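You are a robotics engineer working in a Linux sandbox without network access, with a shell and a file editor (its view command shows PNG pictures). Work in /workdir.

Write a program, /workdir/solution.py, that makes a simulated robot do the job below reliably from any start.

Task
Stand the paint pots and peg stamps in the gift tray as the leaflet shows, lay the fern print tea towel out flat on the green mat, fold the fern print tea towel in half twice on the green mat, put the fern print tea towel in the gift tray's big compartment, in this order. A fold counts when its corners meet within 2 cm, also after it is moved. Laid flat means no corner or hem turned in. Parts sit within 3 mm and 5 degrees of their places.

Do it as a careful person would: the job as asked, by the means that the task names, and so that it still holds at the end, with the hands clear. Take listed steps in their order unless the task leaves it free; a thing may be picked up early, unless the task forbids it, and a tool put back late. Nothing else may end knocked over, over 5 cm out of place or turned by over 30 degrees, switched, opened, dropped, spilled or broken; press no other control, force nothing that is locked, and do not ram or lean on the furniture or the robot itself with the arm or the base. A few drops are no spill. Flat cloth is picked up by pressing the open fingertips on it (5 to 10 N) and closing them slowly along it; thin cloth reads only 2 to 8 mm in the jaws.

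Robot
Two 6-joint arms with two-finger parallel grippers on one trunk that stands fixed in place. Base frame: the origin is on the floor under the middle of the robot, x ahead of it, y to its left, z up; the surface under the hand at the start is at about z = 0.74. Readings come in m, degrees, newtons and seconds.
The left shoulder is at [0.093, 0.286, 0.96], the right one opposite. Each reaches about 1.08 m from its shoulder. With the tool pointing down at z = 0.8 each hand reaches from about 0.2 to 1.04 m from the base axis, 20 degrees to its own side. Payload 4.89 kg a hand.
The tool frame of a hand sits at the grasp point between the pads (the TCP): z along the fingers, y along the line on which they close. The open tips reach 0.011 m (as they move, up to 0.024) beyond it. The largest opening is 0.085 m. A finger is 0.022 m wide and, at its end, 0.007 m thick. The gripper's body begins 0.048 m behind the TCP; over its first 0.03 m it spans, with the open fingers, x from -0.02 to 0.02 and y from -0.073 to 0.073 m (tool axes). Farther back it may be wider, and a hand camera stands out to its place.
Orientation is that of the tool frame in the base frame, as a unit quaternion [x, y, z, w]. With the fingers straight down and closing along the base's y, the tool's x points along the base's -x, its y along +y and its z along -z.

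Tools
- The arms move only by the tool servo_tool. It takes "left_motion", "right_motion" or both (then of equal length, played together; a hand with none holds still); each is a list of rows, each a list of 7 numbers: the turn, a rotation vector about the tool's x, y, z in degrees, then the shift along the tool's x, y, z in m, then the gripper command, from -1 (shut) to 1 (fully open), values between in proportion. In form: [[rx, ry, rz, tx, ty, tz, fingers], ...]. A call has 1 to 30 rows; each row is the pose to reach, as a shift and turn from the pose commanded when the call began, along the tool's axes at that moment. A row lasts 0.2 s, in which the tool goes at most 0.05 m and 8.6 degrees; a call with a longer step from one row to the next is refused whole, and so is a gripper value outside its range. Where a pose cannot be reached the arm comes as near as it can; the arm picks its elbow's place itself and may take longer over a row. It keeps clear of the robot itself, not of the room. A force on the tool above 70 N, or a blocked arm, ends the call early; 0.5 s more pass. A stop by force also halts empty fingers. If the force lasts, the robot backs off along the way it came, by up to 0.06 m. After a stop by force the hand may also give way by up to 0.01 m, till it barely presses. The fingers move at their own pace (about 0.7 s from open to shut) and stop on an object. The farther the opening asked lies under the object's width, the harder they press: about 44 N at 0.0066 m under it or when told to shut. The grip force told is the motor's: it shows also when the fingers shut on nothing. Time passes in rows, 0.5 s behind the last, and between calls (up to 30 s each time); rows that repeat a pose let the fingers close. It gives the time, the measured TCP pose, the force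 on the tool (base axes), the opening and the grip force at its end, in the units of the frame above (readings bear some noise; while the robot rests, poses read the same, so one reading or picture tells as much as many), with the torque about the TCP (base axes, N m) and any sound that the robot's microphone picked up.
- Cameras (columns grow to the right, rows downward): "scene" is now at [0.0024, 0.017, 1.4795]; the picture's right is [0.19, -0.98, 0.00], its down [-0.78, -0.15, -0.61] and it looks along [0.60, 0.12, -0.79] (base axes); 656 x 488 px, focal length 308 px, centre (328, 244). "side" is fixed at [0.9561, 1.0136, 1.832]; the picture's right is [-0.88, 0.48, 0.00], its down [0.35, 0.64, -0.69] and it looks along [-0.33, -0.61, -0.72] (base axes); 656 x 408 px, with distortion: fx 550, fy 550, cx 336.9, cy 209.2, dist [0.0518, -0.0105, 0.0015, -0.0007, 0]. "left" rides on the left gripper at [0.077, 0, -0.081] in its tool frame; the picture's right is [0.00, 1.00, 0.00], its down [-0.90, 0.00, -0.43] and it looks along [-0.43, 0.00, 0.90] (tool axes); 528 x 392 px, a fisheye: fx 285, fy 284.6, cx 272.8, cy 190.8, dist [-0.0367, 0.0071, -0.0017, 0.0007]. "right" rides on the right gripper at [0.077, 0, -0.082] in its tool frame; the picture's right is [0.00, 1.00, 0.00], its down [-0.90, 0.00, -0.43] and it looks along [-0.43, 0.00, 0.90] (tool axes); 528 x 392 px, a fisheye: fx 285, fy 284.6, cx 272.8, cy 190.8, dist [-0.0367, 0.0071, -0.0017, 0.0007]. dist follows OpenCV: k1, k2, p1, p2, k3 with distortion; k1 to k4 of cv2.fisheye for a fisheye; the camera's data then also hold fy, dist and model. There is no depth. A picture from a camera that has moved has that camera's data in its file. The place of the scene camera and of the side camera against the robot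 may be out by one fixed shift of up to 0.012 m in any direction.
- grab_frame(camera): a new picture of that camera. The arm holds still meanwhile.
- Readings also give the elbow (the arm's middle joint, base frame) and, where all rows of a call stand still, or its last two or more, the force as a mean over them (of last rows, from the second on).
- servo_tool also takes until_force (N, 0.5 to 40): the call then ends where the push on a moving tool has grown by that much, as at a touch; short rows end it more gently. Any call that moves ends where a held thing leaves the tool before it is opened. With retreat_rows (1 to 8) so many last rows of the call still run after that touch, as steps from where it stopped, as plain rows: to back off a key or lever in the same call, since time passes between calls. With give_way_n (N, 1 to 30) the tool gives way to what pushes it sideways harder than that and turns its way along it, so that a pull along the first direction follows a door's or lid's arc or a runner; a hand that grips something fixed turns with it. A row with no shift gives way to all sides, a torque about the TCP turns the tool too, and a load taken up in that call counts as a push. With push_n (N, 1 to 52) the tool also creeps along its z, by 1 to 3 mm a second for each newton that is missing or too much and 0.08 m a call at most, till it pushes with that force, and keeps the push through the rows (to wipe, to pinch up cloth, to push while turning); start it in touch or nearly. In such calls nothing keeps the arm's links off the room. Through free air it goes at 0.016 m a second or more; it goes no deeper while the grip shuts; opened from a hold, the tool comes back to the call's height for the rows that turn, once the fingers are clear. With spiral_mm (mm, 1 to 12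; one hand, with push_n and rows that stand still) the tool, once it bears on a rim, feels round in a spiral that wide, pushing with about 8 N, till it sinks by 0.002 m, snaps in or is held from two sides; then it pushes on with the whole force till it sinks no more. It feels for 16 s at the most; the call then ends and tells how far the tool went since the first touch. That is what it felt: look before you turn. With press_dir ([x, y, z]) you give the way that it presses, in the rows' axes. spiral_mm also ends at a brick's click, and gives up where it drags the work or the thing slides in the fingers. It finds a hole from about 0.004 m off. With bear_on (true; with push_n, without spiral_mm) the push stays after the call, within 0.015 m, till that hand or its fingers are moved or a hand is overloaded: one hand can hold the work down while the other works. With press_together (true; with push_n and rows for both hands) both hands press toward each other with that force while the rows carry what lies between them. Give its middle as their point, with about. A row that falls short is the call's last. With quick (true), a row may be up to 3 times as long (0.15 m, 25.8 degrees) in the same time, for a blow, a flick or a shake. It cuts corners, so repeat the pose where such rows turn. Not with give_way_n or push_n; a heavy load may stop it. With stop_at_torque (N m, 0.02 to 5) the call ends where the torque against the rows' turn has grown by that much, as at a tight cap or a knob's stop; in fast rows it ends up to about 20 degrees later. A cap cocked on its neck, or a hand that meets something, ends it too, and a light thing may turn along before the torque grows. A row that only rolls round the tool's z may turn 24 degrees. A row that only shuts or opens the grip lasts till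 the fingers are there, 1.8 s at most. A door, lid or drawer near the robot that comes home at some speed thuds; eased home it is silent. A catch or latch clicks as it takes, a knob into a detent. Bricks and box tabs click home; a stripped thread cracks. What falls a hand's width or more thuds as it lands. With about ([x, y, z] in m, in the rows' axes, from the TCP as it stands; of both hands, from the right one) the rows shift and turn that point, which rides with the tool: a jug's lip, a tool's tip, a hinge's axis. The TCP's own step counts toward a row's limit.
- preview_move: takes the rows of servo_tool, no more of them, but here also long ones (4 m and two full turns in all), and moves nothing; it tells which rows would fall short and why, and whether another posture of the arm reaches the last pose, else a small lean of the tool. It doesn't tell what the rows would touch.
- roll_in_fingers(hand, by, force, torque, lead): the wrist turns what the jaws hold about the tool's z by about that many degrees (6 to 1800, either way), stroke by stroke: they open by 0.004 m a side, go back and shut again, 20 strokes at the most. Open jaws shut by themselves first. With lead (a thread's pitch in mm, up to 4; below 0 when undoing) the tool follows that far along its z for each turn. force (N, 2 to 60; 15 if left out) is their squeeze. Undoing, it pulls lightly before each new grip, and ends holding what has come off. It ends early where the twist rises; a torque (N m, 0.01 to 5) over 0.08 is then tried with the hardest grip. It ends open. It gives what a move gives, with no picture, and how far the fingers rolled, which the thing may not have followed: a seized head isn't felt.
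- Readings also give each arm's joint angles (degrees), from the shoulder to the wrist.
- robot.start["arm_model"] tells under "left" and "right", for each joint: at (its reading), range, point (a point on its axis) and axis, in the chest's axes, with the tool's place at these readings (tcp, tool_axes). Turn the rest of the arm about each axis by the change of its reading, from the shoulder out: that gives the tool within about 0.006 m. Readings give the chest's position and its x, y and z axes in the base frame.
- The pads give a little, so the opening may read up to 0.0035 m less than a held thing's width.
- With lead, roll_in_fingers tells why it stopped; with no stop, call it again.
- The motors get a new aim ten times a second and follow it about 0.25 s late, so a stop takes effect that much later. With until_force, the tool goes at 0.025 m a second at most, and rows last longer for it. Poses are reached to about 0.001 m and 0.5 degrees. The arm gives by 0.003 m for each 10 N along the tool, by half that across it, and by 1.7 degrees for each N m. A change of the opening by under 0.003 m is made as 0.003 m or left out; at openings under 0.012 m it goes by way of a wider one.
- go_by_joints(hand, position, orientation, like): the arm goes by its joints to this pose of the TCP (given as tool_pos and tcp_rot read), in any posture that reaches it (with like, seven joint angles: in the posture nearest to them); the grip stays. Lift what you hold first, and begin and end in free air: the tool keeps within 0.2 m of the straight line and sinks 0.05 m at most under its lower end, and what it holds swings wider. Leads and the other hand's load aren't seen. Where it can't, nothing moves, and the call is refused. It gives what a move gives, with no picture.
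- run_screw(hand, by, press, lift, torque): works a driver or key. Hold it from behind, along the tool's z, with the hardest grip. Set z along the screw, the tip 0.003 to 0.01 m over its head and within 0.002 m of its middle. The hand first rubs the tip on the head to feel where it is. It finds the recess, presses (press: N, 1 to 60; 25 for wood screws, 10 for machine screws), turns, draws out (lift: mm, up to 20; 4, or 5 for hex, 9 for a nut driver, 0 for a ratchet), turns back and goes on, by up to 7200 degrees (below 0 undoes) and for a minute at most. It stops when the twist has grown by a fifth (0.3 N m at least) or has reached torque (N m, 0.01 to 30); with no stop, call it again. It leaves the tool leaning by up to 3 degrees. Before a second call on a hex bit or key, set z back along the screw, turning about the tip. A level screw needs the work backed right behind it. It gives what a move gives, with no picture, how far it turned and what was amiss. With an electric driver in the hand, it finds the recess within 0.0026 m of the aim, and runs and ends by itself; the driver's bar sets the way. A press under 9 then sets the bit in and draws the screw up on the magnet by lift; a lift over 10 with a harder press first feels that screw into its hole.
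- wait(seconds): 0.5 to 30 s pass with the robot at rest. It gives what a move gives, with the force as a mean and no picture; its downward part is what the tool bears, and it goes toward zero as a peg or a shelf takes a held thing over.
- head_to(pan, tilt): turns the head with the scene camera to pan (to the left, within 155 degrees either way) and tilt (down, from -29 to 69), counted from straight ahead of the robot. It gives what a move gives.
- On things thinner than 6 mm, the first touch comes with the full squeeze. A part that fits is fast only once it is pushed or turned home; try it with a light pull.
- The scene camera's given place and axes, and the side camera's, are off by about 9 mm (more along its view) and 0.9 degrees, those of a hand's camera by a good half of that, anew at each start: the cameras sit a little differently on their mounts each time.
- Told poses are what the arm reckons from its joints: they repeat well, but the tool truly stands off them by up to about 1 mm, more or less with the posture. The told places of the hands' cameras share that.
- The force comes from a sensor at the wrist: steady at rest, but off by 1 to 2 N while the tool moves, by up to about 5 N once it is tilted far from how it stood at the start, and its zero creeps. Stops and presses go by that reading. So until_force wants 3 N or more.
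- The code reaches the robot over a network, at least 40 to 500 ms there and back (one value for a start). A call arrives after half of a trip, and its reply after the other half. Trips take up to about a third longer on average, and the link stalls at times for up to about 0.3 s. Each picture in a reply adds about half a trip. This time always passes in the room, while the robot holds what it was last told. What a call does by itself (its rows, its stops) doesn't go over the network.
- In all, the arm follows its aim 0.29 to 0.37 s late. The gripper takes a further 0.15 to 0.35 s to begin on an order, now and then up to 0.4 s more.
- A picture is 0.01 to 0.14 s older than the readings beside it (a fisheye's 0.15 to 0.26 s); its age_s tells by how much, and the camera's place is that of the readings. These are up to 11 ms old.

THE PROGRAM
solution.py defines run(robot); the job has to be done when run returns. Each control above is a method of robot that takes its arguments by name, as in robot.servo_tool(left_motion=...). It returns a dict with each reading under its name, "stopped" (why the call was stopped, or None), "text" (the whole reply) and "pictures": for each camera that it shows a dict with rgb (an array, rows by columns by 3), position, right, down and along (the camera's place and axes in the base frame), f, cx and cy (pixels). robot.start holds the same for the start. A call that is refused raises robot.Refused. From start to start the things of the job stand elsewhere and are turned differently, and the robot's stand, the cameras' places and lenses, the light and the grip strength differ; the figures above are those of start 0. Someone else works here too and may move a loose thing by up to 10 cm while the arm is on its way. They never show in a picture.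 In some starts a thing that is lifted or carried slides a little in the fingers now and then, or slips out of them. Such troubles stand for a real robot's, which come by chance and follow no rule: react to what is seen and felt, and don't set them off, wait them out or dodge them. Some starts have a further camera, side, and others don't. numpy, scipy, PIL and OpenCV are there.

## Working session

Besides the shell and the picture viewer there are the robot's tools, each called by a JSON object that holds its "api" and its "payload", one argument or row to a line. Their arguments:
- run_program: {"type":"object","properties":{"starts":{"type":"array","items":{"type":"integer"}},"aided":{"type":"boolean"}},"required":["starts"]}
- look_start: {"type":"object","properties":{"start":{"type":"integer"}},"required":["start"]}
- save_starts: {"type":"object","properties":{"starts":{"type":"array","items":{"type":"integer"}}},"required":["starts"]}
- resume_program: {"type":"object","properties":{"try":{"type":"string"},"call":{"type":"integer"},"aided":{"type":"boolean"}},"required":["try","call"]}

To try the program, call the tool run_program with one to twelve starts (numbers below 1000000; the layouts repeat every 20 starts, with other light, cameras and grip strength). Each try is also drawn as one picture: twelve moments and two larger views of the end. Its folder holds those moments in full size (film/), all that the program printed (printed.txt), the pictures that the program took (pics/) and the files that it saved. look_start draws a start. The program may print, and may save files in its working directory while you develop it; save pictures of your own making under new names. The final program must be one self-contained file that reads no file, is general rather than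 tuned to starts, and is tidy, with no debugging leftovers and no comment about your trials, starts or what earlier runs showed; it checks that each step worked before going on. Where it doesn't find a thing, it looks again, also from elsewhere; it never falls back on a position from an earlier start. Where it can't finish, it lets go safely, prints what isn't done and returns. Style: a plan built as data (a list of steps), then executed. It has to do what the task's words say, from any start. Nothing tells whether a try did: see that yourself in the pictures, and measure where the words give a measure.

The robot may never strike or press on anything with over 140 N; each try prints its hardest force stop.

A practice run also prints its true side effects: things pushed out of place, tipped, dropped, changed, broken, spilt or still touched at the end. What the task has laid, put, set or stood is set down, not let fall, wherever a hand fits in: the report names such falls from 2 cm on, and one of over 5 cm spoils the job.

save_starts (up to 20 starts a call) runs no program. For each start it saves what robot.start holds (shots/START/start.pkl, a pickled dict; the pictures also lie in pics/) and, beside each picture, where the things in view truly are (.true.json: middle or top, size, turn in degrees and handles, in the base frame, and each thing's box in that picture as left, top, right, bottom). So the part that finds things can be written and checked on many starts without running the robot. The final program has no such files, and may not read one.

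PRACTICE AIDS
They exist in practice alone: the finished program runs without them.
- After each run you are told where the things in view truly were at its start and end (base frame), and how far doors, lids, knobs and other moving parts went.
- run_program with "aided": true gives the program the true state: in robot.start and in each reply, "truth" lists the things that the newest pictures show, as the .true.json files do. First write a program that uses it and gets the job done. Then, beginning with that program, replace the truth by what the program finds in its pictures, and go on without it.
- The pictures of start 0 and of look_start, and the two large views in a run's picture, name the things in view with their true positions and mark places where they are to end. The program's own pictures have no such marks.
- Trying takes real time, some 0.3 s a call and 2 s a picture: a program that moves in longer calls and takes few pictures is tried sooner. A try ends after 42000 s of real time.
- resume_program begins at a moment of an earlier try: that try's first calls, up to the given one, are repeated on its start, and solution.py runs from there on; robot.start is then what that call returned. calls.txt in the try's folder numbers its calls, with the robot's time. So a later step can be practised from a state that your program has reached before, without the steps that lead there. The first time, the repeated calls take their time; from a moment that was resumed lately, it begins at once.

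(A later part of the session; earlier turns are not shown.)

{"api": "run_program", "payload": {
  "starts": [42,45,48,49,51,52,54,55,58,60],
  "aided": true
}}

```text
start 42: the program ran to its end; ended at 801 s after 397 calls; force stops 0; side effects: none; picture: runs/066_start42/film.png
truly, at the start (base frame, m): gift tray middle [0.713, 0.503, 0.754], turned 99.0 degrees; teal fabric paint pot middle [0.766, -0.251, 0.771], turned -86.0 degrees; yellow fabric paint pot middle [0.865, -0.352, 0.771], turned -64.0 degrees; pink fabric paint pot middle [0.57, -0.189, 0.758], turned -134.0 degrees; blue fabric paint pot middle [0.799, -0.337, 0.771], turned -36.0 degrees; green peg stamp middle [0.711, -0.335, 0.771], turned 94.0 degrees; red peg stamp middle [0.831, -0.246, 0.771], turned 134.0 degrees; black peg stamp middle [0.716, -0.273, 0.771], turned 118.0 degrees; fern print tea towel middle [0.766, 0.024, 0.76], its own corners [[0.873, 0.07, 0.748], [0.808, -0.019, 0.741], [0.696, -0.062, 0.741], [0.703, 0.159, 0.741]], 24% lying open; green mat top [0.725, 0.07, 0.74], turned -90.0 degrees; gift tray's big compartment top [0.772, 0.512, 0.745], turned 99.0 degrees; small parts board middle [0.739, -0.293, 0.744], turned -86.0 degrees
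truly, at the end (base frame, m): gift tray middle [0.713, 0.503, 0.754], turned 99.0 degrees; teal fabric paint pot middle [0.766, -0.251, 0.771], turned -86.0 degrees; yellow fabric paint pot middle [0.865, -0.352, 0.771], turned -64.0 degrees; pink fabric paint pot middle [0.57, -0.189, 0.758], turned -134.0 degrees; blue fabric paint pot middle [0.799, -0.337, 0.771], turned -36.0 degrees; green peg stamp middle [0.711, -0.335, 0.771], turned 94.0 degrees; red peg stamp middle [0.831, -0.246, 0.771], turned 134.0 degrees; black peg stamp middle [0.716, -0.273, 0.771], turned 118.0 degrees; fern print tea towel middle [0.772, 0.526, 0.75], its own corners [[0.713, 0.409, 0.749], [0.718, 0.421, 0.748], [0.709, 0.428, 0.746], [0.729, 0.403, 0.751]], 24% lying open; green mat top [0.725, 0.07, 0.74], turned -90.0 degrees; gift tray's big compartment top [0.772, 0.512, 0.745], turned 99.0 degrees; small parts board middle [0.739, -0.293, 0.744], turned -86.0 degrees
laid 1 448.8 True
laid 2 584.0 True
ab 434 cd 435 bc 21 da 5 ac 437 bd 432
the corners of the fold don't meet
ab 10 cd 15 bc 8 da 3 ac 16 bd 9
ab 13 cd 32 bc 12 da 17 ac 20 bd 21
t 800.3 real 5063

start 45: the program ran to its end; ended at 806 s after 418 calls; force stops 0; side effects: gift towel is still touched; picture: runs/066_start45/film.png
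truly, at the start (base frame, m): gift tray middle [0.717, 0.508, 0.754], turned -102.0 degrees; teal fabric paint pot middle [0.715, -0.25, 0.771], turned -90.0 degrees; yellow fabric paint pot middle [0.81, -0.259, 0.771], turned 40.0 degrees; pink fabric paint pot middle [0.505, -0.364, 0.758], turned 93.0 degrees; blue fabric paint pot middle [0.78, -0.33, 0.771], turned -90.0 degrees; green peg stamp middle [0.653, -0.33, 0.771], turned 90.0 degrees; red peg stamp middle [0.705, -0.333, 0.771], turned -127.0 degrees; black peg stamp middle [0.664, -0.268, 0.771], turned 125.0 degrees; fern print tea towel middle [0.716, 0.024, 0.76], its own corners [[0.823, 0.07, 0.748], [0.758, -0.019, 0.741], [0.646, -0.062, 0.741], [0.653, 0.159, 0.741]], 24% lying open; green mat top [0.675, 0.07, 0.74], turned -90.0 degrees; gift tray's big compartment top [0.658, 0.52, 0.745], turned -102.0 degrees; small parts board middle [0.685, -0.29, 0.744], turned -90.0 degrees
truly, at the end (base frame, m): gift tray middle [0.717, 0.508, 0.754], turned -102.0 degrees; teal fabric paint pot middle [0.715, -0.25, 0.771], turned -90.0 degrees; yellow fabric paint pot middle [0.81, -0.259, 0.771], turned 40.0 degrees; pink fabric paint pot middle [0.505, -0.364, 0.758], turned 93.0 degrees; blue fabric paint pot middle [0.78, -0.33, 0.771], turned -90.0 degrees; green peg stamp middle [0.653, -0.33, 0.771], turned 90.0 degrees; red peg stamp middle [0.705, -0.333, 0.771], turned -127.0 degrees; black peg stamp middle [0.664, -0.268, 0.771], turned 125.0 degrees; fern print tea towel middle [0.518, -0.003, 0.747], its own corners [[0.633, 0.066, 0.741], [0.503, -0.061, 0.746], [0.614, 0.074, 0.748], [0.631, 0.073, 0.741]], 25% lying open; green mat top [0.675, 0.07, 0.74], turned -90.0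 degrees; gift tray's big compartment top [0.658, 0.52, 0.745], turned -102.0 degrees; small parts board middle [0.685, -0.29, 0.744], turned -90.0 degrees
the towel isn't in the fingers; looking again
laid 1 507.3 True
laid 2 629.1 True
ab 397 cd 431 bc 81 da 7 ac 431 bd 398
ab 190 cd 19 bc 183 da 6 ac 22 bd 193
a hand didn't get there with the towel
t 805.2 real 5170

start 48: the program ran to its end; ended at 800 s after 440 calls; force stops 0; side effects: gift towel is still touched; picture: runs/066_start48/film.png
truly, at the start (base frame, m): gift tray middle [0.841, 0.408, 0.754], turned 87.0 degrees; teal fabric paint pot middle [0.815, -0.35, 0.771], turned -90.0 degrees; yellow fabric paint pot middle [0.676, -0.521, 0.758], turned 177.0 degrees; pink fabric paint pot middle [0.611, -0.338, 0.758], turned -92.0 degrees; blue fabric paint pot middle [0.848, -0.469, 0.771], turned 28.0 degrees; green peg stamp middle [0.789, -0.444, 0.771], turned 111.0 degrees; red peg stamp middle [0.88, -0.35, 0.771], turned 130.0 degrees; black peg stamp middle [0.748, -0.339, 0.771], turned 160.0 degrees; fern print tea towel middle [0.756, -0.104, 0.759], its own corners [[0.861, -0.022, 0.758], [0.814, -0.134, 0.741], [0.706, -0.188, 0.741], [0.668, 0.026, 0.741]], 31% lying open; green mat top [0.775, -0.03, 0.74], turned -90.0 degrees; gift tray's big compartment top [0.901, 0.405, 0.745], turned 87.0 degrees; small parts board middle [0.785, -0.39, 0.744], turned -90.0 degrees
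truly, at the end (base frame, m): gift tray middle [0.841, 0.408, 0.754], turned 87.0 degrees; teal fabric paint pot middle [0.815, -0.35, 0.771], turned -90.0 degrees; yellow fabric paint pot middle [0.676, -0.521, 0.758], turned 177.0 degrees; pink fabric paint pot middle [0.611, -0.338, 0.758], turned -92.0 degrees; blue fabric paint pot middle [0.848, -0.469, 0.771], turned 28.0 degrees; green peg stamp middle [0.789, -0.444, 0.771], turned 111.0 degrees; red peg stamp middle [0.88, -0.35, 0.771], turned 130.0 degrees; black peg stamp middle [0.748, -0.339, 0.771], turned 160.0 degrees; fern print tea towel middle [0.717, 0.093, 0.763], its own corners [[0.723, 0.302, 0.863], [0.731, -0.034, 0.741], [0.712, -0.151, 0.756], [0.721, 0.173, 0.741]], 37% lying open; green mat top [0.775, -0.03, 0.74], turned -90.0 degrees; gift tray's big compartment top [0.901, 0.405, 0.745], turned 87.0 degrees; small parts board middle [0.785, -0.39, 0.744], turned -90.0 degrees
the fingers didn't get hold of the towel; looking again
the fingers didn't get hold of the towel; looking again
CRASH <run_path>.Trouble: the towel doesn't lie flat
t 799.9 real 6502

start 49: the program ran to its end; ended at 852 s after 435 calls; force stops 0; side effects: gift towel is still touched; picture: runs/066_start49/film.png
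truly, at the start (base frame, m): gift tray middle [0.792, 0.438, 0.754], turned -167.0 degrees; teal fabric paint pot middle [0.762, -0.37, 0.771], turned -98.0 degrees; yellow fabric paint pot middle [0.628, -0.432, 0.771], turned -98.0 degrees; pink fabric paint pot middle [0.652, -0.273, 0.758], turned 174.0 degrees; blue fabric paint pot middle [0.816, -0.458, 0.771], turned -98.0 degrees; green peg stamp middle [0.742, -0.459, 0.771], turned 49.0 degrees; red peg stamp middle [0.827, -0.378, 0.771], turned 122.0 degrees; black peg stamp middle [0.701, -0.361, 0.771], turned 162.0 degrees; fern print tea towel middle [0.766, -0.076, 0.76], its own corners [[0.873, -0.03, 0.748], [0.808, -0.119, 0.741], [0.696, -0.162, 0.741], [0.703, 0.059, 0.741]], 24% lying open; green mat top [0.725, -0.03, 0.74], turned -90.0 degrees; gift tray's big compartment top [0.779, 0.497, 0.745], turned -167.0 degrees; small parts board middle [0.727, -0.405, 0.744], turned -98.0 degrees
truly, at the end (base frame, m): gift tray middle [0.792, 0.438, 0.754], turned -167.0 degrees; teal fabric paint pot middle [0.762, -0.37, 0.771], turned -98.0 degrees; yellow fabric paint pot middle [0.628, -0.432, 0.771], turned -98.0 degrees; pink fabric paint pot middle [0.639, -0.272, 0.758], turned 174.0 degrees; blue fabric paint pot middle [0.816, -0.458, 0.771], turned -98.0 degrees; green peg stamp middle [0.742, -0.459, 0.771], turned 49.0 degrees; red peg stamp middle [0.827, -0.378, 0.771], turned 122.0 degrees; black peg stamp middle [0.701, -0.361, 0.771], turned 162.0 degrees; fern print tea towel middle [0.78, -0.006, 0.75], its own corners [[0.626, 0.109, 0.749], [0.85, -0.232, 0.744], [0.671, -0.142, 0.741], [0.818, 0.21, 0.753]], 49% lying open; green mat top [0.725, -0.03, 0.74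], turned -90.0 degrees; gift tray's big compartment top [0.779, 0.497, 0.745], turned -167.0 degrees; gift set leaflet middle [1.039, -0.097, 0.873], turned -90.0 degrees; small parts board middle [0.727, -0.405, 0.744], turned -98.0 degrees
the fingers didn't get hold of the towel; looking again
the towel isn't in the fingers; looking again
the towel isn't in the fingers; looking again
CRASH RuntimeError: CAPPED
t 851.9 real 6868

start 51: the program ran to its end; ended at 852 s after 434 calls; force stops 0; side effects: none; picture: runs/066_start51/film.png
truly, at the start (base frame, m): gift tray middle [0.735, 0.531, 0.754], turned -90.0 degrees; teal fabric paint pot middle [0.824, -0.255, 0.771], turned -98.0 degrees; yellow fabric paint pot middle [0.672, -0.213, 0.771], turned -126.0 degrees; pink fabric paint pot middle [0.56, -0.255, 0.758], turned -85.0 degrees; blue fabric paint pot middle [0.707, -0.297, 0.771], turned 85.0 degrees; green peg stamp middle [0.761, -0.305, 0.771], turned 65.0 degrees; red peg stamp middle [0.829, -0.349, 0.771], turned -16.0 degrees; black peg stamp middle [0.735, -0.358, 0.771], turned -67.0 degrees; fern print tea towel middle [0.766, 0.024, 0.76], its own corners [[0.873, 0.07, 0.748], [0.808, -0.019, 0.741], [0.696, -0.062, 0.741], [0.703, 0.159, 0.741]], 24% lying open; green mat top [0.725, 0.07, 0.74], turned -90.0 degrees; gift tray's big compartment top [0.675, 0.531, 0.745], turned -90.0 degrees; small parts board middle [0.735, -0.29, 0.744], turned -90.0 degrees
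truly, at the end (base frame, m): gift tray middle [0.735, 0.531, 0.754], turned -90.0 degrees; teal fabric paint pot middle [0.824, -0.255, 0.771], turned -98.0 degrees; yellow fabric paint pot middle [0.672, -0.213, 0.771], turned -126.0 degrees; pink fabric paint pot middle [0.56, -0.255, 0.758], turned -85.0 degrees; blue fabric paint pot middle [0.707, -0.297, 0.771], turned 85.0 degrees; green peg stamp middle [0.761, -0.305, 0.771], turned 65.0 degrees; red peg stamp middle [0.829, -0.349, 0.771], turned -16.0 degrees; black peg stamp middle [0.735, -0.358, 0.771], turned -67.0 degrees; fern print tea towel middle [0.725, 0.077, 0.742], its own corners [[0.853, -0.153, 0.746], [0.885, 0.277, 0.754], [0.601, 0.309, 0.741], [0.559, -0.124, 0.741]], 99% lying open; green mat top [0.725, 0.07, 0.74], turned -90.0 degrees; gift tray's big compartment top [0.675, 0.531, 0.745], turned -90.0 degrees; small parts board middle [0.735, -0.29, 0.744], turned -90.0 degrees; gift set leaflet middle [1.062, 0.087, 0.873], turned -87.0 degrees
the towel isn't in the fingers; looking again
a hand didn't get there with the towel; looking again
the towel isn't in the fingers; looking again
no corner of the towel is within reach; looking again
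no corner of the towel is within reach; looking again
no corner of the towel is within reach; looking again
no corner of the towel is within reach; looking again
laid 1 796.0 True
CRASH RuntimeError: CAPPED
t 852.1 real 6058

start 52: the program ran to its end; ended at 673 s after 410 calls; force stops 0; side effects: none; picture: runs/066_start52/film.png
truly, at the start (base frame, m): gift tray middle [0.718, 0.428, 0.754], turned -72.0 degrees; teal fabric paint pot middle [0.705, -0.341, 0.771], turned -172.0 degrees; yellow fabric paint pot middle [0.58, -0.443, 0.771], turned 87.0 degrees; pink fabric paint pot middle [0.573, -0.315, 0.771], turned 14.0 degrees; blue fabric paint pot middle [0.774, -0.351, 0.771], turned -33.0 degrees; green peg stamp middle [0.65, -0.383, 0.771], turned 15.0 degrees; red peg stamp middle [0.653, -0.459, 0.771], turned -174.0 degrees; black peg stamp middle [0.717, -0.433, 0.771], turned 82.0 degrees; fern print tea towel middle [0.716, -0.076, 0.76], its own corners [[0.823, -0.03, 0.748], [0.758, -0.119, 0.741], [0.646, -0.162, 0.741], [0.653, 0.059, 0.741]], 24% lying open; green mat top [0.675, -0.03, 0.74], turned -90.0 degrees; gift tray's big compartment top [0.661, 0.409, 0.745], turned -72.0 degrees; small parts board middle [0.685, -0.39, 0.744], turned -90.0 degrees
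truly, at the end (base frame, m): gift tray middle [0.718, 0.428, 0.754], turned -72.0 degrees; teal fabric paint pot middle [0.705, -0.341, 0.771], turned -172.0 degrees; yellow fabric paint pot middle [0.58, -0.443, 0.771], turned 87.0 degrees; pink fabric paint pot middle [0.573, -0.315, 0.771], turned 14.0 degrees; blue fabric paint pot middle [0.774, -0.351, 0.771], turned -33.0 degrees; green peg stamp middle [0.65, -0.383, 0.771], turned 15.0 degrees; red peg stamp middle [0.653, -0.459, 0.771], turned -174.0 degrees; black peg stamp middle [0.717, -0.433, 0.771], turned 82.0 degrees; fern print tea towel middle [0.661, 0.424, 0.751], its own corners [[0.627, 0.298, 0.751], [0.63, 0.31, 0.749], [0.611, 0.325, 0.746], [0.641, 0.297, 0.747]], 25% lying open; green mat top [0.675, -0.03, 0.74], turned -90.0 degrees; gift tray's big compartment top [0.661, 0.409, 0.745], turned -72.0 degrees; small parts board middle [0.685, -0.39, 0.744], turned -90.0 degrees
the fingers didn't get hold of the towel; looking again
laid 1 391.3 True
laid 2 498.1 True
ab 434 cd 435 bc 24 da 4 ac 439 bd 430
the corners of the fold don't meet
ab 11 cd 13 bc 6 da 4 ac 14 bd 10
ab 13 cd 41 bc 24 da 15 ac 32 bd 17
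t 672.6 real 4372

start 54: the program ran to its end; ended at 854 s after 470 calls; force stops 0; side effects: none; picture: runs/066_start54/film.png
truly, at the start (base frame, m): gift tray middle [0.797, 0.433, 0.754], turned 81.0 degrees; teal fabric paint pot middle [0.809, -0.293, 0.771], turned -89.0 degrees; yellow fabric paint pot middle [0.654, -0.375, 0.771], turned -168.0 degrees; pink fabric paint pot middle [0.705, -0.311, 0.771], turned -12.0 degrees; blue fabric paint pot middle [0.876, -0.371, 0.771], turned -89.0 degrees; green peg stamp middle [0.749, -0.374, 0.771], turned 91.0 degrees; red peg stamp middle [0.874, -0.291, 0.771], turned 131.0 degrees; black peg stamp middle [0.825, -0.359, 0.771], turned 72.0 degrees; fern print tea towel middle [0.816, -0.026, 0.76], its own corners [[0.923, 0.02, 0.748], [0.858, -0.069, 0.741], [0.746, -0.112, 0.741], [0.753, 0.109, 0.741]], 24% lying open; green mat top [0.775, 0.02, 0.74], turned -90.0 degrees; gift tray's big compartment top [0.857, 0.423, 0.745], turned 81.0 degrees; small parts board middle [0.78, -0.333, 0.744], turned -89.0 degrees
truly, at the end (base frame, m): gift tray middle [0.797, 0.433, 0.754], turned 81.0 degrees; teal fabric paint pot middle [0.809, -0.293, 0.771], turned -89.0 degrees; yellow fabric paint pot middle [0.654, -0.375, 0.771], turned -168.0 degrees; pink fabric paint pot middle [0.705, -0.311, 0.771], turned -12.0 degrees; blue fabric paint pot middle [0.876, -0.371, 0.771], turned -89.0 degrees; green peg stamp middle [0.749, -0.374, 0.771], turned 91.0 degrees; red peg stamp middle [0.874, -0.291, 0.771], turned 131.0 degrees; black peg stamp middle [0.825, -0.359, 0.771], turned 72.0 degrees; fern print tea towel middle [0.708, 0.069, 0.745], its own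 corners [[0.813, 0.142, 0.741], [0.802, 0.117, 0.746], [0.798, 0.127, 0.765], [0.815, 0.137, 0.741]], 24% lying open; green mat top [0.775, 0.02, 0.74], turned -90.0 degrees; gift tray's big compartment top [0.857, 0.423, 0.745], turned 81.0 degrees; small parts board middle [0.78, -0.333, 0.744], turned -89.0 degrees; gift set leaflet middle [1.12, 0.005, 0.873], turned -85.0 degrees
the fingers didn't get hold of the towel; looking again
the fingers didn't get hold of the towel; looking again
laid 1 621.9 False
laid 2 735.5 False
ab 423 cd 432 bc 29 da 5 ac 431 bd 424
CRASH RuntimeError: CAPPED
t 853.4 real 6162

start 55: the program ran to its end; ended at 851 s after 488 calls; force stops 1, the hardest at 83 N; side effects: gift towel is still touched; picture: runs/066_start55/film.png
truly, at the start (base frame, m): gift tray middle [0.541, 0.496, 0.754], turned -178.0 degrees; teal fabric paint pot middle [0.617, -0.233, 0.771], turned -92.0 degrees; yellow fabric paint pot middle [0.475, -0.291, 0.771], turned 63.0 degrees; pink fabric paint pot middle [0.475, -0.391, 0.758], turned -179.0 degrees; blue fabric paint pot middle [0.651, -0.35, 0.771], turned 94.0 degrees; green peg stamp middle [0.555, -0.329, 0.771], turned 77.0 degrees; red peg stamp middle [0.682, -0.234, 0.771], turned 128.0 degrees; black peg stamp middle [0.558, -0.245, 0.771], turned 150.0 degrees; fern print tea towel middle [0.616, 0.024, 0.76], its own corners [[0.723, 0.07, 0.748], [0.658, -0.019, 0.741], [0.546, -0.062, 0.741], [0.553, 0.159, 0.741]], 24% lying open; green mat top [0.575, 0.07, 0.74], turned -90.0 degrees; gift tray's big compartment top [0.539, 0.556, 0.745], turned -178.0 degrees; small parts board middle [0.586, -0.272, 0.744], turned -92.0 degrees
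truly, at the end (base frame, m): gift tray middle [0.541, 0.506, 0.754], turned 180.0 degrees; teal fabric paint pot middle [0.617, -0.233, 0.771], turned -92.0 degrees; yellow fabric paint pot middle [0.475, -0.291, 0.771], turned 63.0 degrees; pink fabric paint pot middle [0.475, -0.391, 0.758], turned -179.0 degrees; blue fabric paint pot middle [0.651, -0.35, 0.771], turned 94.0 degrees; green peg stamp middle [0.555, -0.329, 0.771], turned 77.0 degrees; red peg stamp middle [0.682, -0.234, 0.771], turned 128.0 degrees; black peg stamp middle [0.558, -0.245, 0.771], turned 150.0 degrees; fern print tea towel middle [0.444, 0.566, 0.859], its own corners [[0.411, 0.648, 0.772], [0.411, 0.627, 0.768], [0.458, 0.624, 0.77], [0.402, 0.63, 0.763]], 10% lying open; green mat top [0.575, 0.07, 0.74], turned -90.0 degrees; gift tray's big compartment top [0.542, 0.566, 0.745], turned 180.0 degrees; small parts board middle [0.586, -0.272, 0.744], turned -92.0 degrees
the towel isn't in the fingers; looking again
laid 1 542.1 False
the fingers didn't get hold of the towel; looking again
laid 2 692.3 True
ab 434 cd 431 bc 13 da 6 ac 435 bd 430
ab 7 cd 15 bc 7 da 9 ac 13 bd 12
CRASH RuntimeError: CAPPED
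t 851.0 real 5372

start 58: the program ran to its end; ended at 788 s after 439 calls; force stops 0; side effects: none; picture: runs/066_start58/film.png
truly, at the start (base frame, m): gift tray middle [0.708, 0.36, 0.754], turned -86.0 degrees; teal fabric paint pot middle [0.715, -0.4, 0.771], turned -90.0 degrees; yellow fabric paint pot middle [0.598, -0.47, 0.771], turned -37.0 degrees; pink fabric paint pot middle [0.511, -0.397, 0.758], turned -92.0 degrees; blue fabric paint pot middle [0.718, -0.452, 0.771], turned 87.0 degrees; green peg stamp middle [0.691, -0.508, 0.771], turned -92.0 degrees; red peg stamp middle [0.78, -0.4, 0.771], turned 130.0 degrees; black peg stamp middle [0.653, -0.4, 0.771], turned 170.0 degrees; fern print tea towel middle [0.67, -0.13, 0.759], its own corners [[0.783, -0.069, 0.755], [0.721, -0.169, 0.741], [0.631, -0.229, 0.741], [0.614, -0.003, 0.741]], 26% lying open; green mat top [0.675, -0.08, 0.74], turned -90.0 degrees; gift tray's big compartment top [0.649, 0.356, 0.745], turned -86.0 degrees; small parts board middle [0.685, -0.44, 0.744], turned -90.0 degrees
truly, at the end (base frame, m): gift tray middle [0.708, 0.36, 0.754], turned -86.0 degrees; teal fabric paint pot middle [0.715, -0.4, 0.771], turned -90.0 degrees; yellow fabric paint pot middle [0.598, -0.47, 0.771], turned -37.0 degrees; pink fabric paint pot middle [0.511, -0.397, 0.758], turned -92.0 degrees; blue fabric paint pot middle [0.718, -0.452, 0.771], turned 87.0 degrees; green peg stamp middle [0.691, -0.508, 0.771], turned -92.0 degrees; red peg stamp middle [0.78, -0.4, 0.771], turned 130.0 degrees; black peg stamp middle [0.653, -0.4, 0.771], turned 170.0 degrees; fern print tea towel middle [0.642, 0.375, 0.754], its own corners [[0.581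, 0.245, 0.752], [0.588, 0.329, 0.746], [0.591, 0.317, 0.746], [0.572, 0.258, 0.746]], 26% lying open; green mat top [0.675, -0.08, 0.74], turned -90.0 degrees; gift tray's big compartment top [0.649, 0.356, 0.745], turned -86.0 degrees; small parts board middle [0.685, -0.44, 0.744], turned -90.0 degrees
the towel isn't in the fingers; looking again
laid 1 538.4 False
laid 2 592.6 False
ab 432 cd 432 bc 15 da 39 ac 438 bd 427
ab 41 cd 25 bc 19 da 36 ac 41 bd 40
ab 85 cd 62 bc 12 da 17 ac 73 bd 73
t 787.2 real 5208

start 60: the program ran to its end; ended at 851 s after 463 calls; force stops 0; side effects: none; picture: runs/066_start60/film.png
truly, at the start (base frame, m): gift tray middle [0.612, 0.49, 0.754], turned -98.0 degrees; teal fabric paint pot middle [0.612, -0.24, 0.771], turned -87.0 degrees; yellow fabric paint pot middle [0.47, -0.307, 0.771], turned 51.0 degrees; pink fabric paint pot middle [0.711, -0.329, 0.771], turned -5.0 degrees; blue fabric paint pot middle [0.679, -0.273, 0.771], turned -115.0 degrees; green peg stamp middle [0.555, -0.323, 0.771], turned 93.0 degrees; red peg stamp middle [0.611, -0.309, 0.771], turned 152.0 degrees; black peg stamp middle [0.55, -0.244, 0.771], turned 173.0 degrees; fern print tea towel middle [0.574, -0.001, 0.761], its own corners [[0.685, 0.059, 0.75], [0.612, -0.033, 0.741], [0.479, -0.048, 0.741], [0.48, 0.116, 0.744]], 24% lying open; green mat top [0.575, 0.07, 0.74], turned -90.0 degrees; gift tray's big compartment top [0.552, 0.498, 0.745], turned -98.0 degrees; small parts board middle [0.584, -0.282, 0.744], turned -87.0 degrees; gift set leaflet middle [0.902, 0.068, 0.873], turned -89.0 degrees
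truly, at the end (base frame, m): gift tray middle [0.612, 0.49, 0.754], turned -98.0 degrees; teal fabric paint pot middle [0.61, -0.242, 0.771], turned -86.0 degrees; yellow fabric paint pot middle [0.469, -0.312, 0.771], turned 52.0 degrees; pink fabric paint pot middle [0.711, -0.33, 0.771], turned -4.0 degrees; blue fabric paint pot middle [0.678, -0.274, 0.771], turned -114.0 degrees; green peg stamp middle [0.555, -0.327, 0.771], turned 94.0 degrees; red peg stamp middle [0.611, -0.311, 0.771], turned 153.0 degrees; black peg stamp middle [0.548, -0.247, 0.771], turned 174.0 degrees; fern print tea towel middle [0.593, 0.052, 0.742], its own corners [[0.707, 0.29, 0.741], [0.744, -0.132, 0.745], [0.482, -0.185, 0.742], [0.42, 0.244, 0.754]], 98% lying open; green mat top [0.575, 0.07, 0.74], turned -90.0 degrees; gift tray's big compartment top [0.552, 0.498, 0.745], turned -98.0 degrees; small parts board middle [0.583, -0.284, 0.744], turned -86.0 degrees; gift set leaflet middle [0.902, 0.068, 0.873], turned -89.0 degrees
the towel isn't in the fingers; looking again
the fingers didn't get hold of the towel; looking again
laid 1 844.1 False
CRASH RuntimeError: CAPPED
t 850.9 real 6457
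```

```bash
cd /workdir; for s in 42 45 48 49 51; do echo "== $s"; python dev/fs.py runs/066_start$s | cut -c1-1700 | head -3; done
```

```text
== 42
066_start42: |c19 o01 .24 L5d hang |c34 o02 .30 R8b diag s347> |c59 o03 .56 L2a hem  s352< |c85 o04 .44 L1d hang |c100 o05 .33 R3b diag s405> |c125 o06 .55 L2a hem  s293< |c151 o07 .88 (383 185 433 289) R2c L2d LAY s362> |c180 o08 .99 (430 274 432 289) |c212 o09 1.00 (434 286 434 296) |c218 o10 1.00 (434 286 434 296) FLAT R2c L1d LAY s364> |c247 o11 .99 (433 284 430 293) FLAT |c279 o12 1.00 (435 286 432 294) |c286 o13 1.00 (435 286 432 294) L4d R3b s406 |c331 o14 .46 F[21 5]REJ clasp[0.0029,0.0032]['c[8,-1,-24]','c[-114,2,-24]']a(904,114,4)b(478,109,25)c(477,106,25)d(902,111,1) |c361 o15 .24! corners of fold don F[10 15 8 3 16 9]REJ clasp[0.0086,0.0302]['c[72,129,93]','c[-67,458,196]']a(664,110,2)b(654,109,4)c(652,108,12)d(662,108,1) F[13 32 12 17 20 21]REJ
== 45
066_start45: |c19 o01 .24 L4d hang |c34 o02 .24 R2b diag s301> |c59 o03 .52 L3a hem  s339< |c85 o04 .49 L1d hang !slip |c101 o05 .25 L3a hang |c116 o06 .37 R3b diag s340> |c141 o07 .45 L2d hem  s393> |c166 o08 .36 R2c hem  s341< |c192 o09 .96 (432 286 420 281) R3b L2a LAY s351> |c221 o10 .96 (433 293 434 262) |c254 o11 .99 (432 294 435 292) |c260 o12 .99 (432 294 435 292) FLAT R2b L3a LAY s347> |c289 o13 .99 (435 290 437 290) FLAT |c321 o14 1.00 (433 293 436 292) |c328 o15 1.00 (433 293 436 292) L3d R3b s409 |c373 o16 .50 F[81 7]REJ clasp[0.0021,0.0037]['c[12,-1,-21]','b[-57,-13,15]']a(852,72,1)b(461,1,1)c(429,74,23)d(852,79,2) |c405 o17 .26 F[19 6 22]REJ !slip clasp[0.0297,0.0299]['b[-61,26,32]','b[30,289,219]']a(633,66,1)b(503,-61,6)c(614,74,8)d(631,73,1)! a hand didn't get there wit
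== 48
066_start48: |c19 o01 .31 L2d hang |c34 o02 .42 R2b diag s371> |c59 o03 .57 L2c hem  s203< |c84 o04 .60 R2d hem  s322< |c110 o05 .67 L3b hang |c125 o06 .31 R3d diag s384> |c150 o07 .54 L2a hem  s220< |c175 o08 .33 R5b hem  s349< |c201 o09 .43 L40d |c217 o10 .43 L3a hang |c232 o11 .31 R4b diag s426> |c257 o12 .43 L2d hem  s324< |c283 o13 .36 L2d hang |c298 o14 .34 R3b diag s378> |c323 o15 .32 L4a hem  s294< |c349 o16 .47 L2a hang |c364 o17 .36 R3b diag s384> |c389 o18 .39 L40d |c405 o19 .39 L2d hem  s291< |c431 o20 .54 L2a hang
== 49
066_start49: |c19 o01 .24 L4d hang |c34 o02 .33 R40b |c50 o03 .36 R3b diag s372> |c75 o04 .37 L3a hem  s328< |c101 o05 .53 L3a hang |c116 o06 .35 R2c diag s389> |c141 o07 .35 L2d hem  s330< |c167 o08 .36 R2b hang |c183 o09 .36 L3d diag s387> |c208 o10 .47 R3c hem  s274< |c234 o11 .71 R3c hang |c250 o12 .29 L4a diag s429> |c275 o13 .55 R2b hem  !empty hang |c297 o14 .28 R4c diag s427> |c322 o15 .56 L2b hem  !slip hang |c342 o16 .42 L2a diag s443> |c367 o17 .55 R3b hem  s332< |c393 o18 .40 R3b hang |c409 o19 .29 L3d diag s378> |c434 o20 .49 RuntimeError: CAPPED RuntimeError: CAPPED
== 51
066_start51: |c19 o01 .24 L3d hang |c34 o02 .26 R10b diag s344> |c59 o03 .55 L2a hem  s371< |c85 o04 .58 L1d hang !slip |c101 o05 .26 R2a hang !stop hang |c118 o06 .31 L4c diag s437> |c143 o07 .38 R2d hang !slip |c163 o08 .18 L7b hang |c178 o09 .17 hang |c187 o10 .17 hang |c196 o11 .17 put |c208 o12 .14 L4d hang |c223 o13 .17 hang |c232 o14 .18 R2d diag s235 hang |c255 o15 .31 L3c diag s433> |c280 o16 .49 R2d hem  s318< |c306 o17 .92 (421 256 403 255) R2a L2b LAY s339> |c335 o18 .90 (372 215 417 289) R3a L2b LAY s334> |c364 o19 .96 (408 273 433 288) |c397 o20 1.00 (430 288 435 296) |c403 o21 1.00 (430 288 435 296) FLAT RuntimeError: CAPPED
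```

```bash
cd /workdir; for s in 42 45 51 52 54 55 58 60; do echo "== $s"; grep -E "LAID|AFTER IRON|IRON TROUBLE" runs/066_start$s/log.txt | cut -c1-260; done
```

```text
== 42
[ 392.3 c180] LAID 1  a[NL] in2 z2 b[NR] in14 z14 c[FR] in2 z1 d[FL] in-2 z1 sides [430, 274, 432, 289] open 0.98 top 0.754 | [291.2 293.2 432.1 435. ] [17.5  3.1  1.3  4.5]
[ 448.8 c212] AFTER IRON  a[NL] in-1 z2 b[NR] in7 z13 c[FR] in2 z1 d[FL] in-1 z1 sides [434, 286, 434, 296] open 0.98 top 0.753 | [293.9 297.2 432.8 436.8] [8.2 3.6 1.7 1.3]
[ 528.4 c247] LAID 2  a[NL] in1 z2 b[NR] in6 z13 c[FR] in3 z1 d[FL] in-1 z1 sides [433, 284, 430, 293] open 0.98 top 0.753 | [291.  293.8 432.2 437.1] [8.  4.5 1.6 3.5]
[ 584.0 c279] AFTER IRON  a[NL] in-0 z2 b[NR] in6 z13 c[FR] in2 z1 d[FL] in-2 z1 sides [435, 286, 432, 294] open 0.98 top 0.753 | [294.8 295.3 433.6 433.8] [7.1 2.7 0.7 2.2]
== 45
[ 454.6 c221] LAID 1  a[FL] in-1 z4 b[FR] in3 z1 c[NR] in-0 z3 d[NL] in4 z1 sides [433, 293, 434, 262] open 0.95 top 0.761 | [278.  296.9 429.  431.5] [2.5 4.  4.5 6.3]
[ 507.3 c254] AFTER IRON  a[FL] in-3 z6 b[FR] in-1 z1 c[NR] in-1 z1 d[NL] in2 z1 sides [432, 294, 435, 292] open 0.98 top 0.749 | [292.  292.1 431.2 434.8] [1.2 0.7 2.5 2.7]
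[ 578.4 c289] LAID 2  a[FL] in1 z5 b[FR] in-2 z1 c[NR] in-1 z1 d[NL] in2 z1 sides [435, 290, 437, 290] open 0.98 top 0.754 | [292.4 295.2 431.6 434.5] [3.3 0.3 1.1 4.8]
[ 629.1 c321] AFTER IRON  a[FL] in0 z5 b[FR] in-0 z1 c[NR] in-1 z1 d[NL] in1 z1 sides [433, 293, 436, 292] open 0.98 top 0.75 | [294.8 295.6 432.4 432.8] [2.  2.1 0.7 3.1]
== 51
[ 744.9 c364] LAID 1  a[FR] in6 z5 b[FL] in14 z14 c[NL] in2 z1 d[NR] in3 z1 sides [408, 273, 433, 288] open 0.95 top 0.754 | [283.8 289.7 430.8 431.5] [6.1 6.4 5.8 5.7]
[ 796.0 c397] AFTER IRON  a[FR] in1 z5 b[FL] in7 z14 c[NL] in-0 z1 d[NR] in1 z1 sides [430, 288, 435, 296] open 0.99 top 0.754 | [294.7 295.3 433.8 437.3] [2.6 0.7 3.1 2.3]
[ 803.8 c403] LAID 2  a[FR] in1 z5 b[FL] in6 z14 c[NL] in0 z1 d[NR] in1 z1 sides [430, 288, 435, 296] open 0.99 top 0.754 | [294.1 295.  434.2 437.9] [1.9 2.  2.5 3.4]
    log('AFTER IRON', corner_state(cloth.look()))
== 52
[ 359.8 c199] LAID 1  a[NL] in3 z1 b[NR] in12 z16 c[FR] in2 z1 d[FL] in0 z1 sides [431, 282, 434, 285] open 0.99 top 0.756 | [292.9 295.1 434.9 435.9] [11.6  1.8  2.4  6.8]
[ 380.8 c214] IRON TROUBLE the towel isn't where it was
[ 391.3 c224] AFTER IRON  a[NL] in3 z1 b[NR] in14 z16 c[FR] in5 z1 d[FL] in1 z1 sides [427, 287, 426, 292] open 0.99 top 0.756 | [289.1 297.3 437.3 437.7] [10.8  7.2  2.3  4.3]
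[ 454.9 c259] LAID 2  a[NL] in4 z1 b[NR] in13 z16 c[FR] in0 z1 d[FL] in2 z1 sides [430, 285, 430, 286] open 0.99 top 0.756 | [292.4 294.  434.7 436.1] [11.2  1.4  3.5  6.1]
[ 498.1 c291] AFTER IRON  a[NL] in-1 z1 b[NR] in7 z14 c[FR] in4 z1 d[FL] in-1 z1 sides [433, 291, 434, 293] open 0.99 top 0.754 | [292.2 294.8 437.5 438.4] [3.9 3.7 2.2 1.2]
== 54
[ 588.9 c304] LAID 1  a[NL] in6 z1 b[NR] in28 z15 c[FR] in7 z1 d[FL] in-8 z1 sides [422, 268, 432, 269] open 0.95 top 0.766 | [271.1 301.1 430.2 439.2] [21.6  8.6  3.4  6.3]
[ 610.5 c318] IRON TROUBLE the towel isn't where it was
[ 621.9 c328] AFTER IRON  a[NL] in5 z1 b[NR] in29 z16 c[FR] in5 z1 d[FL] in-7 z1 sides [421, 269, 431, 264] open 0.93 top 0.763 | [262.3 299.5 431.5 439.3] [20.1  6.1  5.3  5.7]
[ 687.9 c363] LAID 2  a[NL] in2 z1 b[NR] in28 z15 c[FR] in4 z1 d[FL] in-0 z1 sides [423, 266, 435, 290] open 0.98 top 0.762 | [294.7 296.4 433.8 439.9] [22.6  3.7  2.1  5.2]
[ 735.5 c395] AFTER IRON  a[NL] in2 z1 b[NR] in19 z15 c[FR] in1 z1 d[FL] in2 z1 sides [418, 277, 432, 295] open 0.97 top 0.755 | [289.7 295.1 434.1 435.1] [12.3  0.6  3.   5.2]
== 55
[ 500.1 c265] LAID 1  a[NL] in12 z4 b[NR] in6 z10 c[FR] in5 z1 d[FL] in30 z1 sides [430, 289, 401, 240] open 0.95 top 0.758 | [285.5 303.9 403.9 445.7] [ 7.9  4.7 20.8 13.7]
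[ 542.1 c297] AFTER IRON  a[NL] in12 z1 b[NR] in4 z11 c[FR] in3 z1 d[FL] in23 z1 sides [434, 291, 409, 252] open 0.97 top 0.757 | [290.9 301.3 407.  450. ] [ 3.7  4.6 22.3 13.3]
[ 650.3 c351] LAID 2  a[NL] in8 z3 b[NR] in1 z5 c[FR] in3 z1 d[FL] in18 z4 sides [434, 290, 421, 262] open 0.97 top 0.758 | [293.5 297.8 418.3 445.1] [ 1.4  5.6 22.5  8.7]
[ 692.3 c384] AFTER IRON  a[NL] in1 z3 b[NR] in-0 z5 c[FR] in2 z1 d[FL] in2 z4 sides [435, 295, 434, 298] open 1.0 top 0.748 | [294.6 297.1 437.5 437.9] [1.  1.4 1.3 1. ]
== 58
[ 489.2 c248] LAID 1  a[FL] in5 z1 b[FR] in10 z1 c[NR] in4 z1 d[NL] in3 z3 sides [429, 282, 432, 257] open 0.95 top 0.759 | [277.8 298.  427.  435.7] [ 5.6 10.8  4.9  9.4]
[ 538.4 c281] AFTER IRON  a[FL] in2 z1 b[FR] in2 z1 c[NR] in1 z1 d[NL] in2 z4 sides [433, 294, 435, 292] open 0.99 top 0.747 | [294.2 298.  434.2 437.8] [2.4 4.4 1.5 1.8]
[ 546.2 c287] LAID 2  a[FL] in1 z1 b[FR] in2 z1 c[NR] in1 z1 d[NL] in2 z4 sides [433, 294, 435, 292] open 0.99 top 0.747 | [293.4 297.  434.1 438.1] [2.6 4.9 1.2 3.1]
[ 592.6 c319] AFTER IRON  a[FL] in2 z1 b[FR] in2 z1 c[NR] in1 z1 d[NL] in2 z4 sides [434, 293, 435, 292] open 0.99 top 0.746 | [294.6 299.6 434.5 436.4] [1.8 3.  1.2 3. ]
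== 60
[ 799.4 c425] LAID 1  a[FL] in8 z1 b[FR] in10 z9 c[NR] in7 z2 d[NL] in17 z23 sides [413, 250, 421, 285] open 0.93 top 0.767 | [255.7 307.2 424.9 438.4] [ 7.   1.3 10.2 14.5]
[ 844.1 c458] AFTER IRON  a[FL] in0 z1 b[FR] in23 z5 c[NR] in-2 z2 d[NL] in5 z14 sides [424, 267, 434, 291] open 0.98 top 0.754 | [288.3 297.7 432.6 436.2] [1.  8.4 1.4 6. ]
    sp.spread(); log('LAID', n, corner_state(cloth.outline))
```

```bash
cd /workdir; for s in 42 45 48 49 51 52 54 55 58 60; do echo "== $s"; grep -E "\] o0[23] " runs/066_start$s/log.txt | cut -c1-230; done; for s in 52 54 55 58 60; do echo "== $s"; python dev/fs.py runs/066_start$s | cut -c1-1300 | head -3; done
```

```text
== 42
[  70.1 c34] o02 area 0.30 [1.7, 3.2, 5.4, 6.0] [171. 363.] T [[728, 158, 749], [810, 66, 741], [653, 210, 741], [687, 421, 826]] open 0.31 top 0.86 sides [123, 213, 230, 277]
[ 125.4 c59] o03 area 0.56 [0.2, 0.2, 0.4, 5.2] [470. 265.] T [[589, 144, 745], [799, -155, 755], [643, -10, 742], [828, 313, 741]] open 0.57 top 0.77 sides [366, 213, 372, 293]
== 45
[  61.0 c34] o02 area 0.24 [1.1, 4.1, 5.6, 7.0] [142. 331.] T [[671, 165, 749], [771, 93, 741], [634, 208, 742], [667, 419, 807]] open 0.25 top 0.853 sides [123, 179, 223, 261]
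[ 110.0 c59] o03 area 0.52 [0.1, 0.9, 1.8, 3.9] [268. 406.] T [[547, 189, 741], [758, -136, 755], [628, -41, 751], [760, 286, 741]] open 0.52 top 0.78 sides [388, 161, 353, 234]
== 48
[  55.2 c34] o02 area 0.42 [4.2, 5.3, 5.8, 7.8] [430. 180.] T [[738, 161, 741], [656, -96, 756], [735, 36, 741], [708, 310, 795]] open 0.41 top 0.834 sides [270, 155, 281, 161]
[ 100.4 c59] o03 area 0.57 [0.2, 0.4, 3.6, 4.3] [297. 445.] T [[684, 9, 741], [860, -294, 741], [628, -162, 747], [877, 157, 748]] open 0.55 top 0.774 sides [350, 267, 405, 243]
== 49
[  56.4 c34] o02 area 0.33 [0.6, 4.1, 7.2, 7.4] [392. 178.] T [[664, 56, 764], [676, -74, 741], [728, 141, 741], [764, 267, 770]] open 0.32 top 0.854 sides [133, 221, 134, 234]
[  83.9 c50] o03 area 0.36 [0.5, 4.0, 6.7, 6.9] [415. 178.] T [[663, 55, 759], [680, -73, 741], [728, 140, 741], [764, 268, 770]] open 0.33 top 0.854 sides [130, 218, 136, 236]
== 51
[  58.3 c34] o02 area 0.26 [1.1, 1.9, 1.9, 6.3] [174. 362.] T [[709, 168, 745], [810, 64, 741], [648, 205, 741], [705, 420, 809]] open 0.27 top 0.855 sides [145, 215, 233, 260]
[ 105.8 c59] o03 area 0.55 [0.1, 0.2, 0.7, 5.0] [482. 272.] T [[593, 183, 741], [821, -138, 741], [659, -16, 741], [838, 314, 741]] open 0.55 top 0.788 sides [394, 203, 375, 278]
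== 52
[  51.8 c34] o02 area 0.24 [0.7, 1.2, 2.1, 9.9] [151. 344.] T [[667, 66, 743], [756, -38, 741], [625, 120, 741], [652, 323, 828]] open 0.26 top 0.862 sides [137, 205, 223, 271]
[  95.1 c59] o03 area 0.56 [0.1, 0.3, 0.3, 3.9] [283. 432.] T [[544, 82, 741], [715, -252, 754], [614, -124, 741], [782, 212, 741]] open 0.56 top 0.779 sides [375, 164, 376, 271]
== 54
[  58.9 c34] o02 area 0.30 [2.6, 3.5, 4.3, 4.4] [383. 169.] T [[662, 97, 744], [639, 37, 741], [753, 117, 741], [673, 316, 762]] open 0.3 top 0.847 sides [64, 139, 216, 220]
[ 109.7 c59] o03 area 0.47 [0.1, 0.3, 0.6, 5.5] [432. 233.] T [[660, 74, 745], [856, -164, 741], [666, -44, 743], [828, 250, 742]] open 0.48 top 0.776 sides [308, 225, 336, 243]
== 55
[  56.6 c34] o02 area 0.31 [0.8, 3.0, 6.5, 7.7] [369. 144.] T [[566, 169, 741], [607, 32, 741], [538, 274, 741], [597, 418, 823]] open 0.31 top 0.861 sides [143, 252, 176, 264]
[ 107.1 c59] o03 area 0.60 [0.1, 0.1, 0.6, 5.2] [490. 273.] T [[431, 167, 741], [658, -156, 744], [478, 27, 742], [681, 323, 741]] open 0.59 top 0.767 sides [395, 257, 359, 295]
== 58
[  62.0 c34] o02 area 0.28 [1.9, 3.4, 6.2, 8.2] [162. 346.] T [[650, 23, 741], [698, -91, 741], [650, 65, 741], [646, 219, 746]] open 0.27 top 0.851 sides [124, 163, 154, 196]
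[ 114.5 c59] o03 area 0.50 [0.1, 0.2, 3.6, 5.6] [379. 259.] T [[547, 29, 741], [768, -276, 741], [572, -144, 741], [697, 92, 747]] open 0.5 top 0.789 sides [377, 236, 267, 163]
== 60
[  57.0 c34] o02 area 0.32 [0.7, 5.5, 6.1, 6.7] [377. 162.] T [[596, 205, 741], [588, 27, 741], [612, 222, 745], [534, 409, 825]] open 0.32 top 0.859 sides [178, 197, 218, 229]
[ 107.8 c59] o03 area 0.56 [0.1, 6.9, 8.2, 8.5] [286. 404.] T [[430, 175, 743], [643, -152, 751], [501, 55, 752], [666, 310, 756]] open 0.55 top 0.781 sides [390, 251, 304, 272]
== 52
066_start52: |c19 o01 .24 L4d hang |c34 o02 .24 R8b diag s332> |c59 o03 .56 L3a hem  s345< |c85 o04 .47 L2d hang |c100 o05 .38 R2b diag s443> |c125 o06 .56 L2a hem  s349< |c151 o07 .91 (408 220 432 286) R40c L40d |c170 o08 .96 (427 277 395 285) R3c L3d LAY s345> |c199 o09 1.00 (431 282 434 285) !shift! towel isn't where it wa |c224 o10 1.00 (427 287 426 292) |c230 o11 1.00 (427 287 426 292) FLAT R3c L3d LAY s346> |c259 o12 .99 (430 285 430 286) |c291 o13 1.00 (433 291 434 293) |c298 o14 1.01 (433 291 434 293) L4d R3b s408 |c343 o15 .46 F[24 4]REJ clasp[0.0036,0.0031]['b[10,1,-23]','c[-115,2,-24]']a(856,79,2)b(429,70,24)c(427,68,24)d(854,76,1) |c374 o16 .24! corners of fold don F[11 13 6 4 14 10]REJ clasp[0.0088,0.0304]['c[68,128,97]','c[-71,518,198]']a(619,67,2)b(607,67,3)c(605,67,9)d(617,64,1) F[13 41 24 15 32 17]REJ
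== 54
066_start54: |c19 o01 .24 L3d hang |c34 o02 .30 R4b diag s330> |c59 o03 .47 L2a hem  s293< |c85 o04 .42 L40d |c101 o05 .42 L2a hang |c116 o06 .31 R2c diag s406> |c141 o07 .36 L3d hang |c159 o08 .21 R40d |c175 o09 .22 R2d diag s205 hang |c199 o10 .35 L4a diag s353> |c224 o11 .66 R2c hem  s393> |c249 o12 .46 L2a hem  s323< |c275 o13 .83 R3c L2d LAY s362> |c304 o14 .96 (422 268 432 269) !shift! towel isn't where it wa |c328 o15 .95 (421 269 431 264) |c334 o16 .95 (421 269 431 264) R3c L2d LAY s347> |c363 o17 1.00 (423 266 435 290) |c395 o18 .99 (418 277 432 295) |c402 o19 .99 (418 277 432 295) L4d R3b s410 |c447 o20 .47 F[29 5]REJ clasp[0.0029,0.0035]['c[4,-1,-22]','b[-99,-1,-23]']a(943,151,1)b(530,128,24)c(529,142,23)d(945,146,1) RuntimeError: CAPPED
== 55
066_start55: |c19 o01 .24 L4d hang |c34 o02 .31 R2b diag s382> |c59 o03 .60 L2a hem  s353< |c85 o04 .45 L2d hang |c100 o05 .41 R2b diag s364> |c125 o06 .53 L2a hem  s283< |c151 o07 .64 L2d hang |c166 o08 .42 R2b diag !slip hang |c185 o09 .44 R2b diag s434> |c210 o10 .56 L2a hem  s335< |c236 o11 .87 (401 278 386 233) R2c L3d LAY s299> |c265 o12 .97 (430 289 401 240) |c297 o13 .98 (434 291 409 252) |c303 o14 .98 (434 291 409 252) L40a R41b |c322 o15 .97 (417 293 413 255) L2a R3b LAY s346< |c351 o16 .99 (434 290 421 262) |c384 o17 1.01 (435 295 434 298) |c391 o18 1.02 (435 295 434 298) L3a R3b s408 |c436 o19 .50 F[13 6]REJ clasp[0.0029,0.0023]['c[4,-1,-24]','c[-119,0,-25]']a(751,73,1)b(326,72,28)c(328,67,24)d(749,67,1) |c466 o20 .26 F[7 15 7 9 13 12]REJ clasp[0.0099,0.0304]['c[70,127,102]','d[-87,411,205]']a(521,70,1)b(513,71,2)c(506,70,6)d(521,62,1) RuntimeError: CAPPED
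== 58
066_start58: |c19 o01 .26 L4d hang |c34 o02 .28 R2b diag s338> |c59 o03 .50 L2a hem  s330< |c85 o04 .45 L1d hang !slip |c101 o05 .16 L4d hang |c116 o06 .30 R3c diag s288 hang |c139 o07 .27 L3d diag s386> |c164 o08 .50 R3c hem  s315< |c190 o09 .89 (406 262 390 240) R3b L3a LAY s332> |c219 o10 .91 (405 227 429 268) L3d R3c LAY s346< |c248 o11 .97 (429 282 432 257) |c281 o12 1.01 (433 294 435 292) |c287 o13 1.00 (433 294 435 292) |c319 o14 1.01 (434 293 435 292) |c326 o15 1.00 (434 293 435 292) L4a R8b s407 |c371 o16 .49 F[15 39]REJ clasp[0.0035,0.0035]['b[-2,-1,-13]','b[-111,5,-9]']a(855,31,1)b(435,63,14)c(431,79,19)d(851,69,1) |c403 o17 .27 F[41 25 19 36 41 40]REJ clasp[0.0077,0.0304]['b[64,114,84]','a[-93,552,203]']a(625,52,1)b(585,64,11)c(597,80,12)d(618,87,1) F[85 62 12 17 73 73]REJ
== 60
066_start60: |c19 o01 .23 L6d hang |c34 o02 .32 R3b diag s365> |c59 o03 .56 L2a hem  s343< |c85 o04 .23 L5c hang |c100 o05 .25 R8c diag s283 hang |c123 o06 .29 L7d diag s338> |c148 o07 .46 R4c hem  s347< |c174 o08 .42 R2b hang |c190 o09 .30 L3a diag s369> |c215 o10 .51 R2b hem  !empty hang |c237 o11 .25 L7d diag s288 hang |c260 o12 .27 R8b diag s304> |c285 o13 .36 L3d hem  s317< |c311 o14 .54 L2a hang |c326 o15 .37 R7c diag s370> |c351 o16 .60 L2d hem  s349< |c377 o17 .72 R40c L41a |c396 o18 .71 R2c L3a LAY s339> |c425 o19 .94 (413 250 421 285) |c458 o20 .99 (424 267 434 291) RuntimeError: CAPPED
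```

```bash
cd /workdir; cat dev/mont.py; python dev/mont.py dev/m.png 5 0.62 $(for s in 42 45 48 49 51 52 54 55 58 60; do echo runs/066_start$s/o02.png; done)
```

```text
import sys
from PIL import Image, ImageDraw
out=sys.argv[1]; cols=int(sys.argv[2]); sc=float(sys.argv[3]); fs=sys.argv[4:]
ims=[Image.open(f).convert('RGB') for f in fs]
ims=[i.resize((int(i.width*sc),int(i.height*sc)),Image.LANCZOS) for i in ims]
w=max(i.width for i in ims); h=max(i.height for i in ims)
W=Image.new('RGB',(w*cols,h*((len(ims)+cols-1)//cols)))
for j,im in enumerate(ims):
    ImageDraw.Draw(im).text((3,3),fs[j].split('/')[-1],fill=(255,255,0))
    W.paste(im,(w*(j%cols),h*(j//cols)))
W.save(out)
```

```bash
cd /workdir; python dev/mont.py dev/m.png 4 0.72 $(for s in 42 45 52 55 58 60; do echo runs/066_start$s/o03.png runs/066_start$s/o04.png; done)
```

```text
(no output)
```

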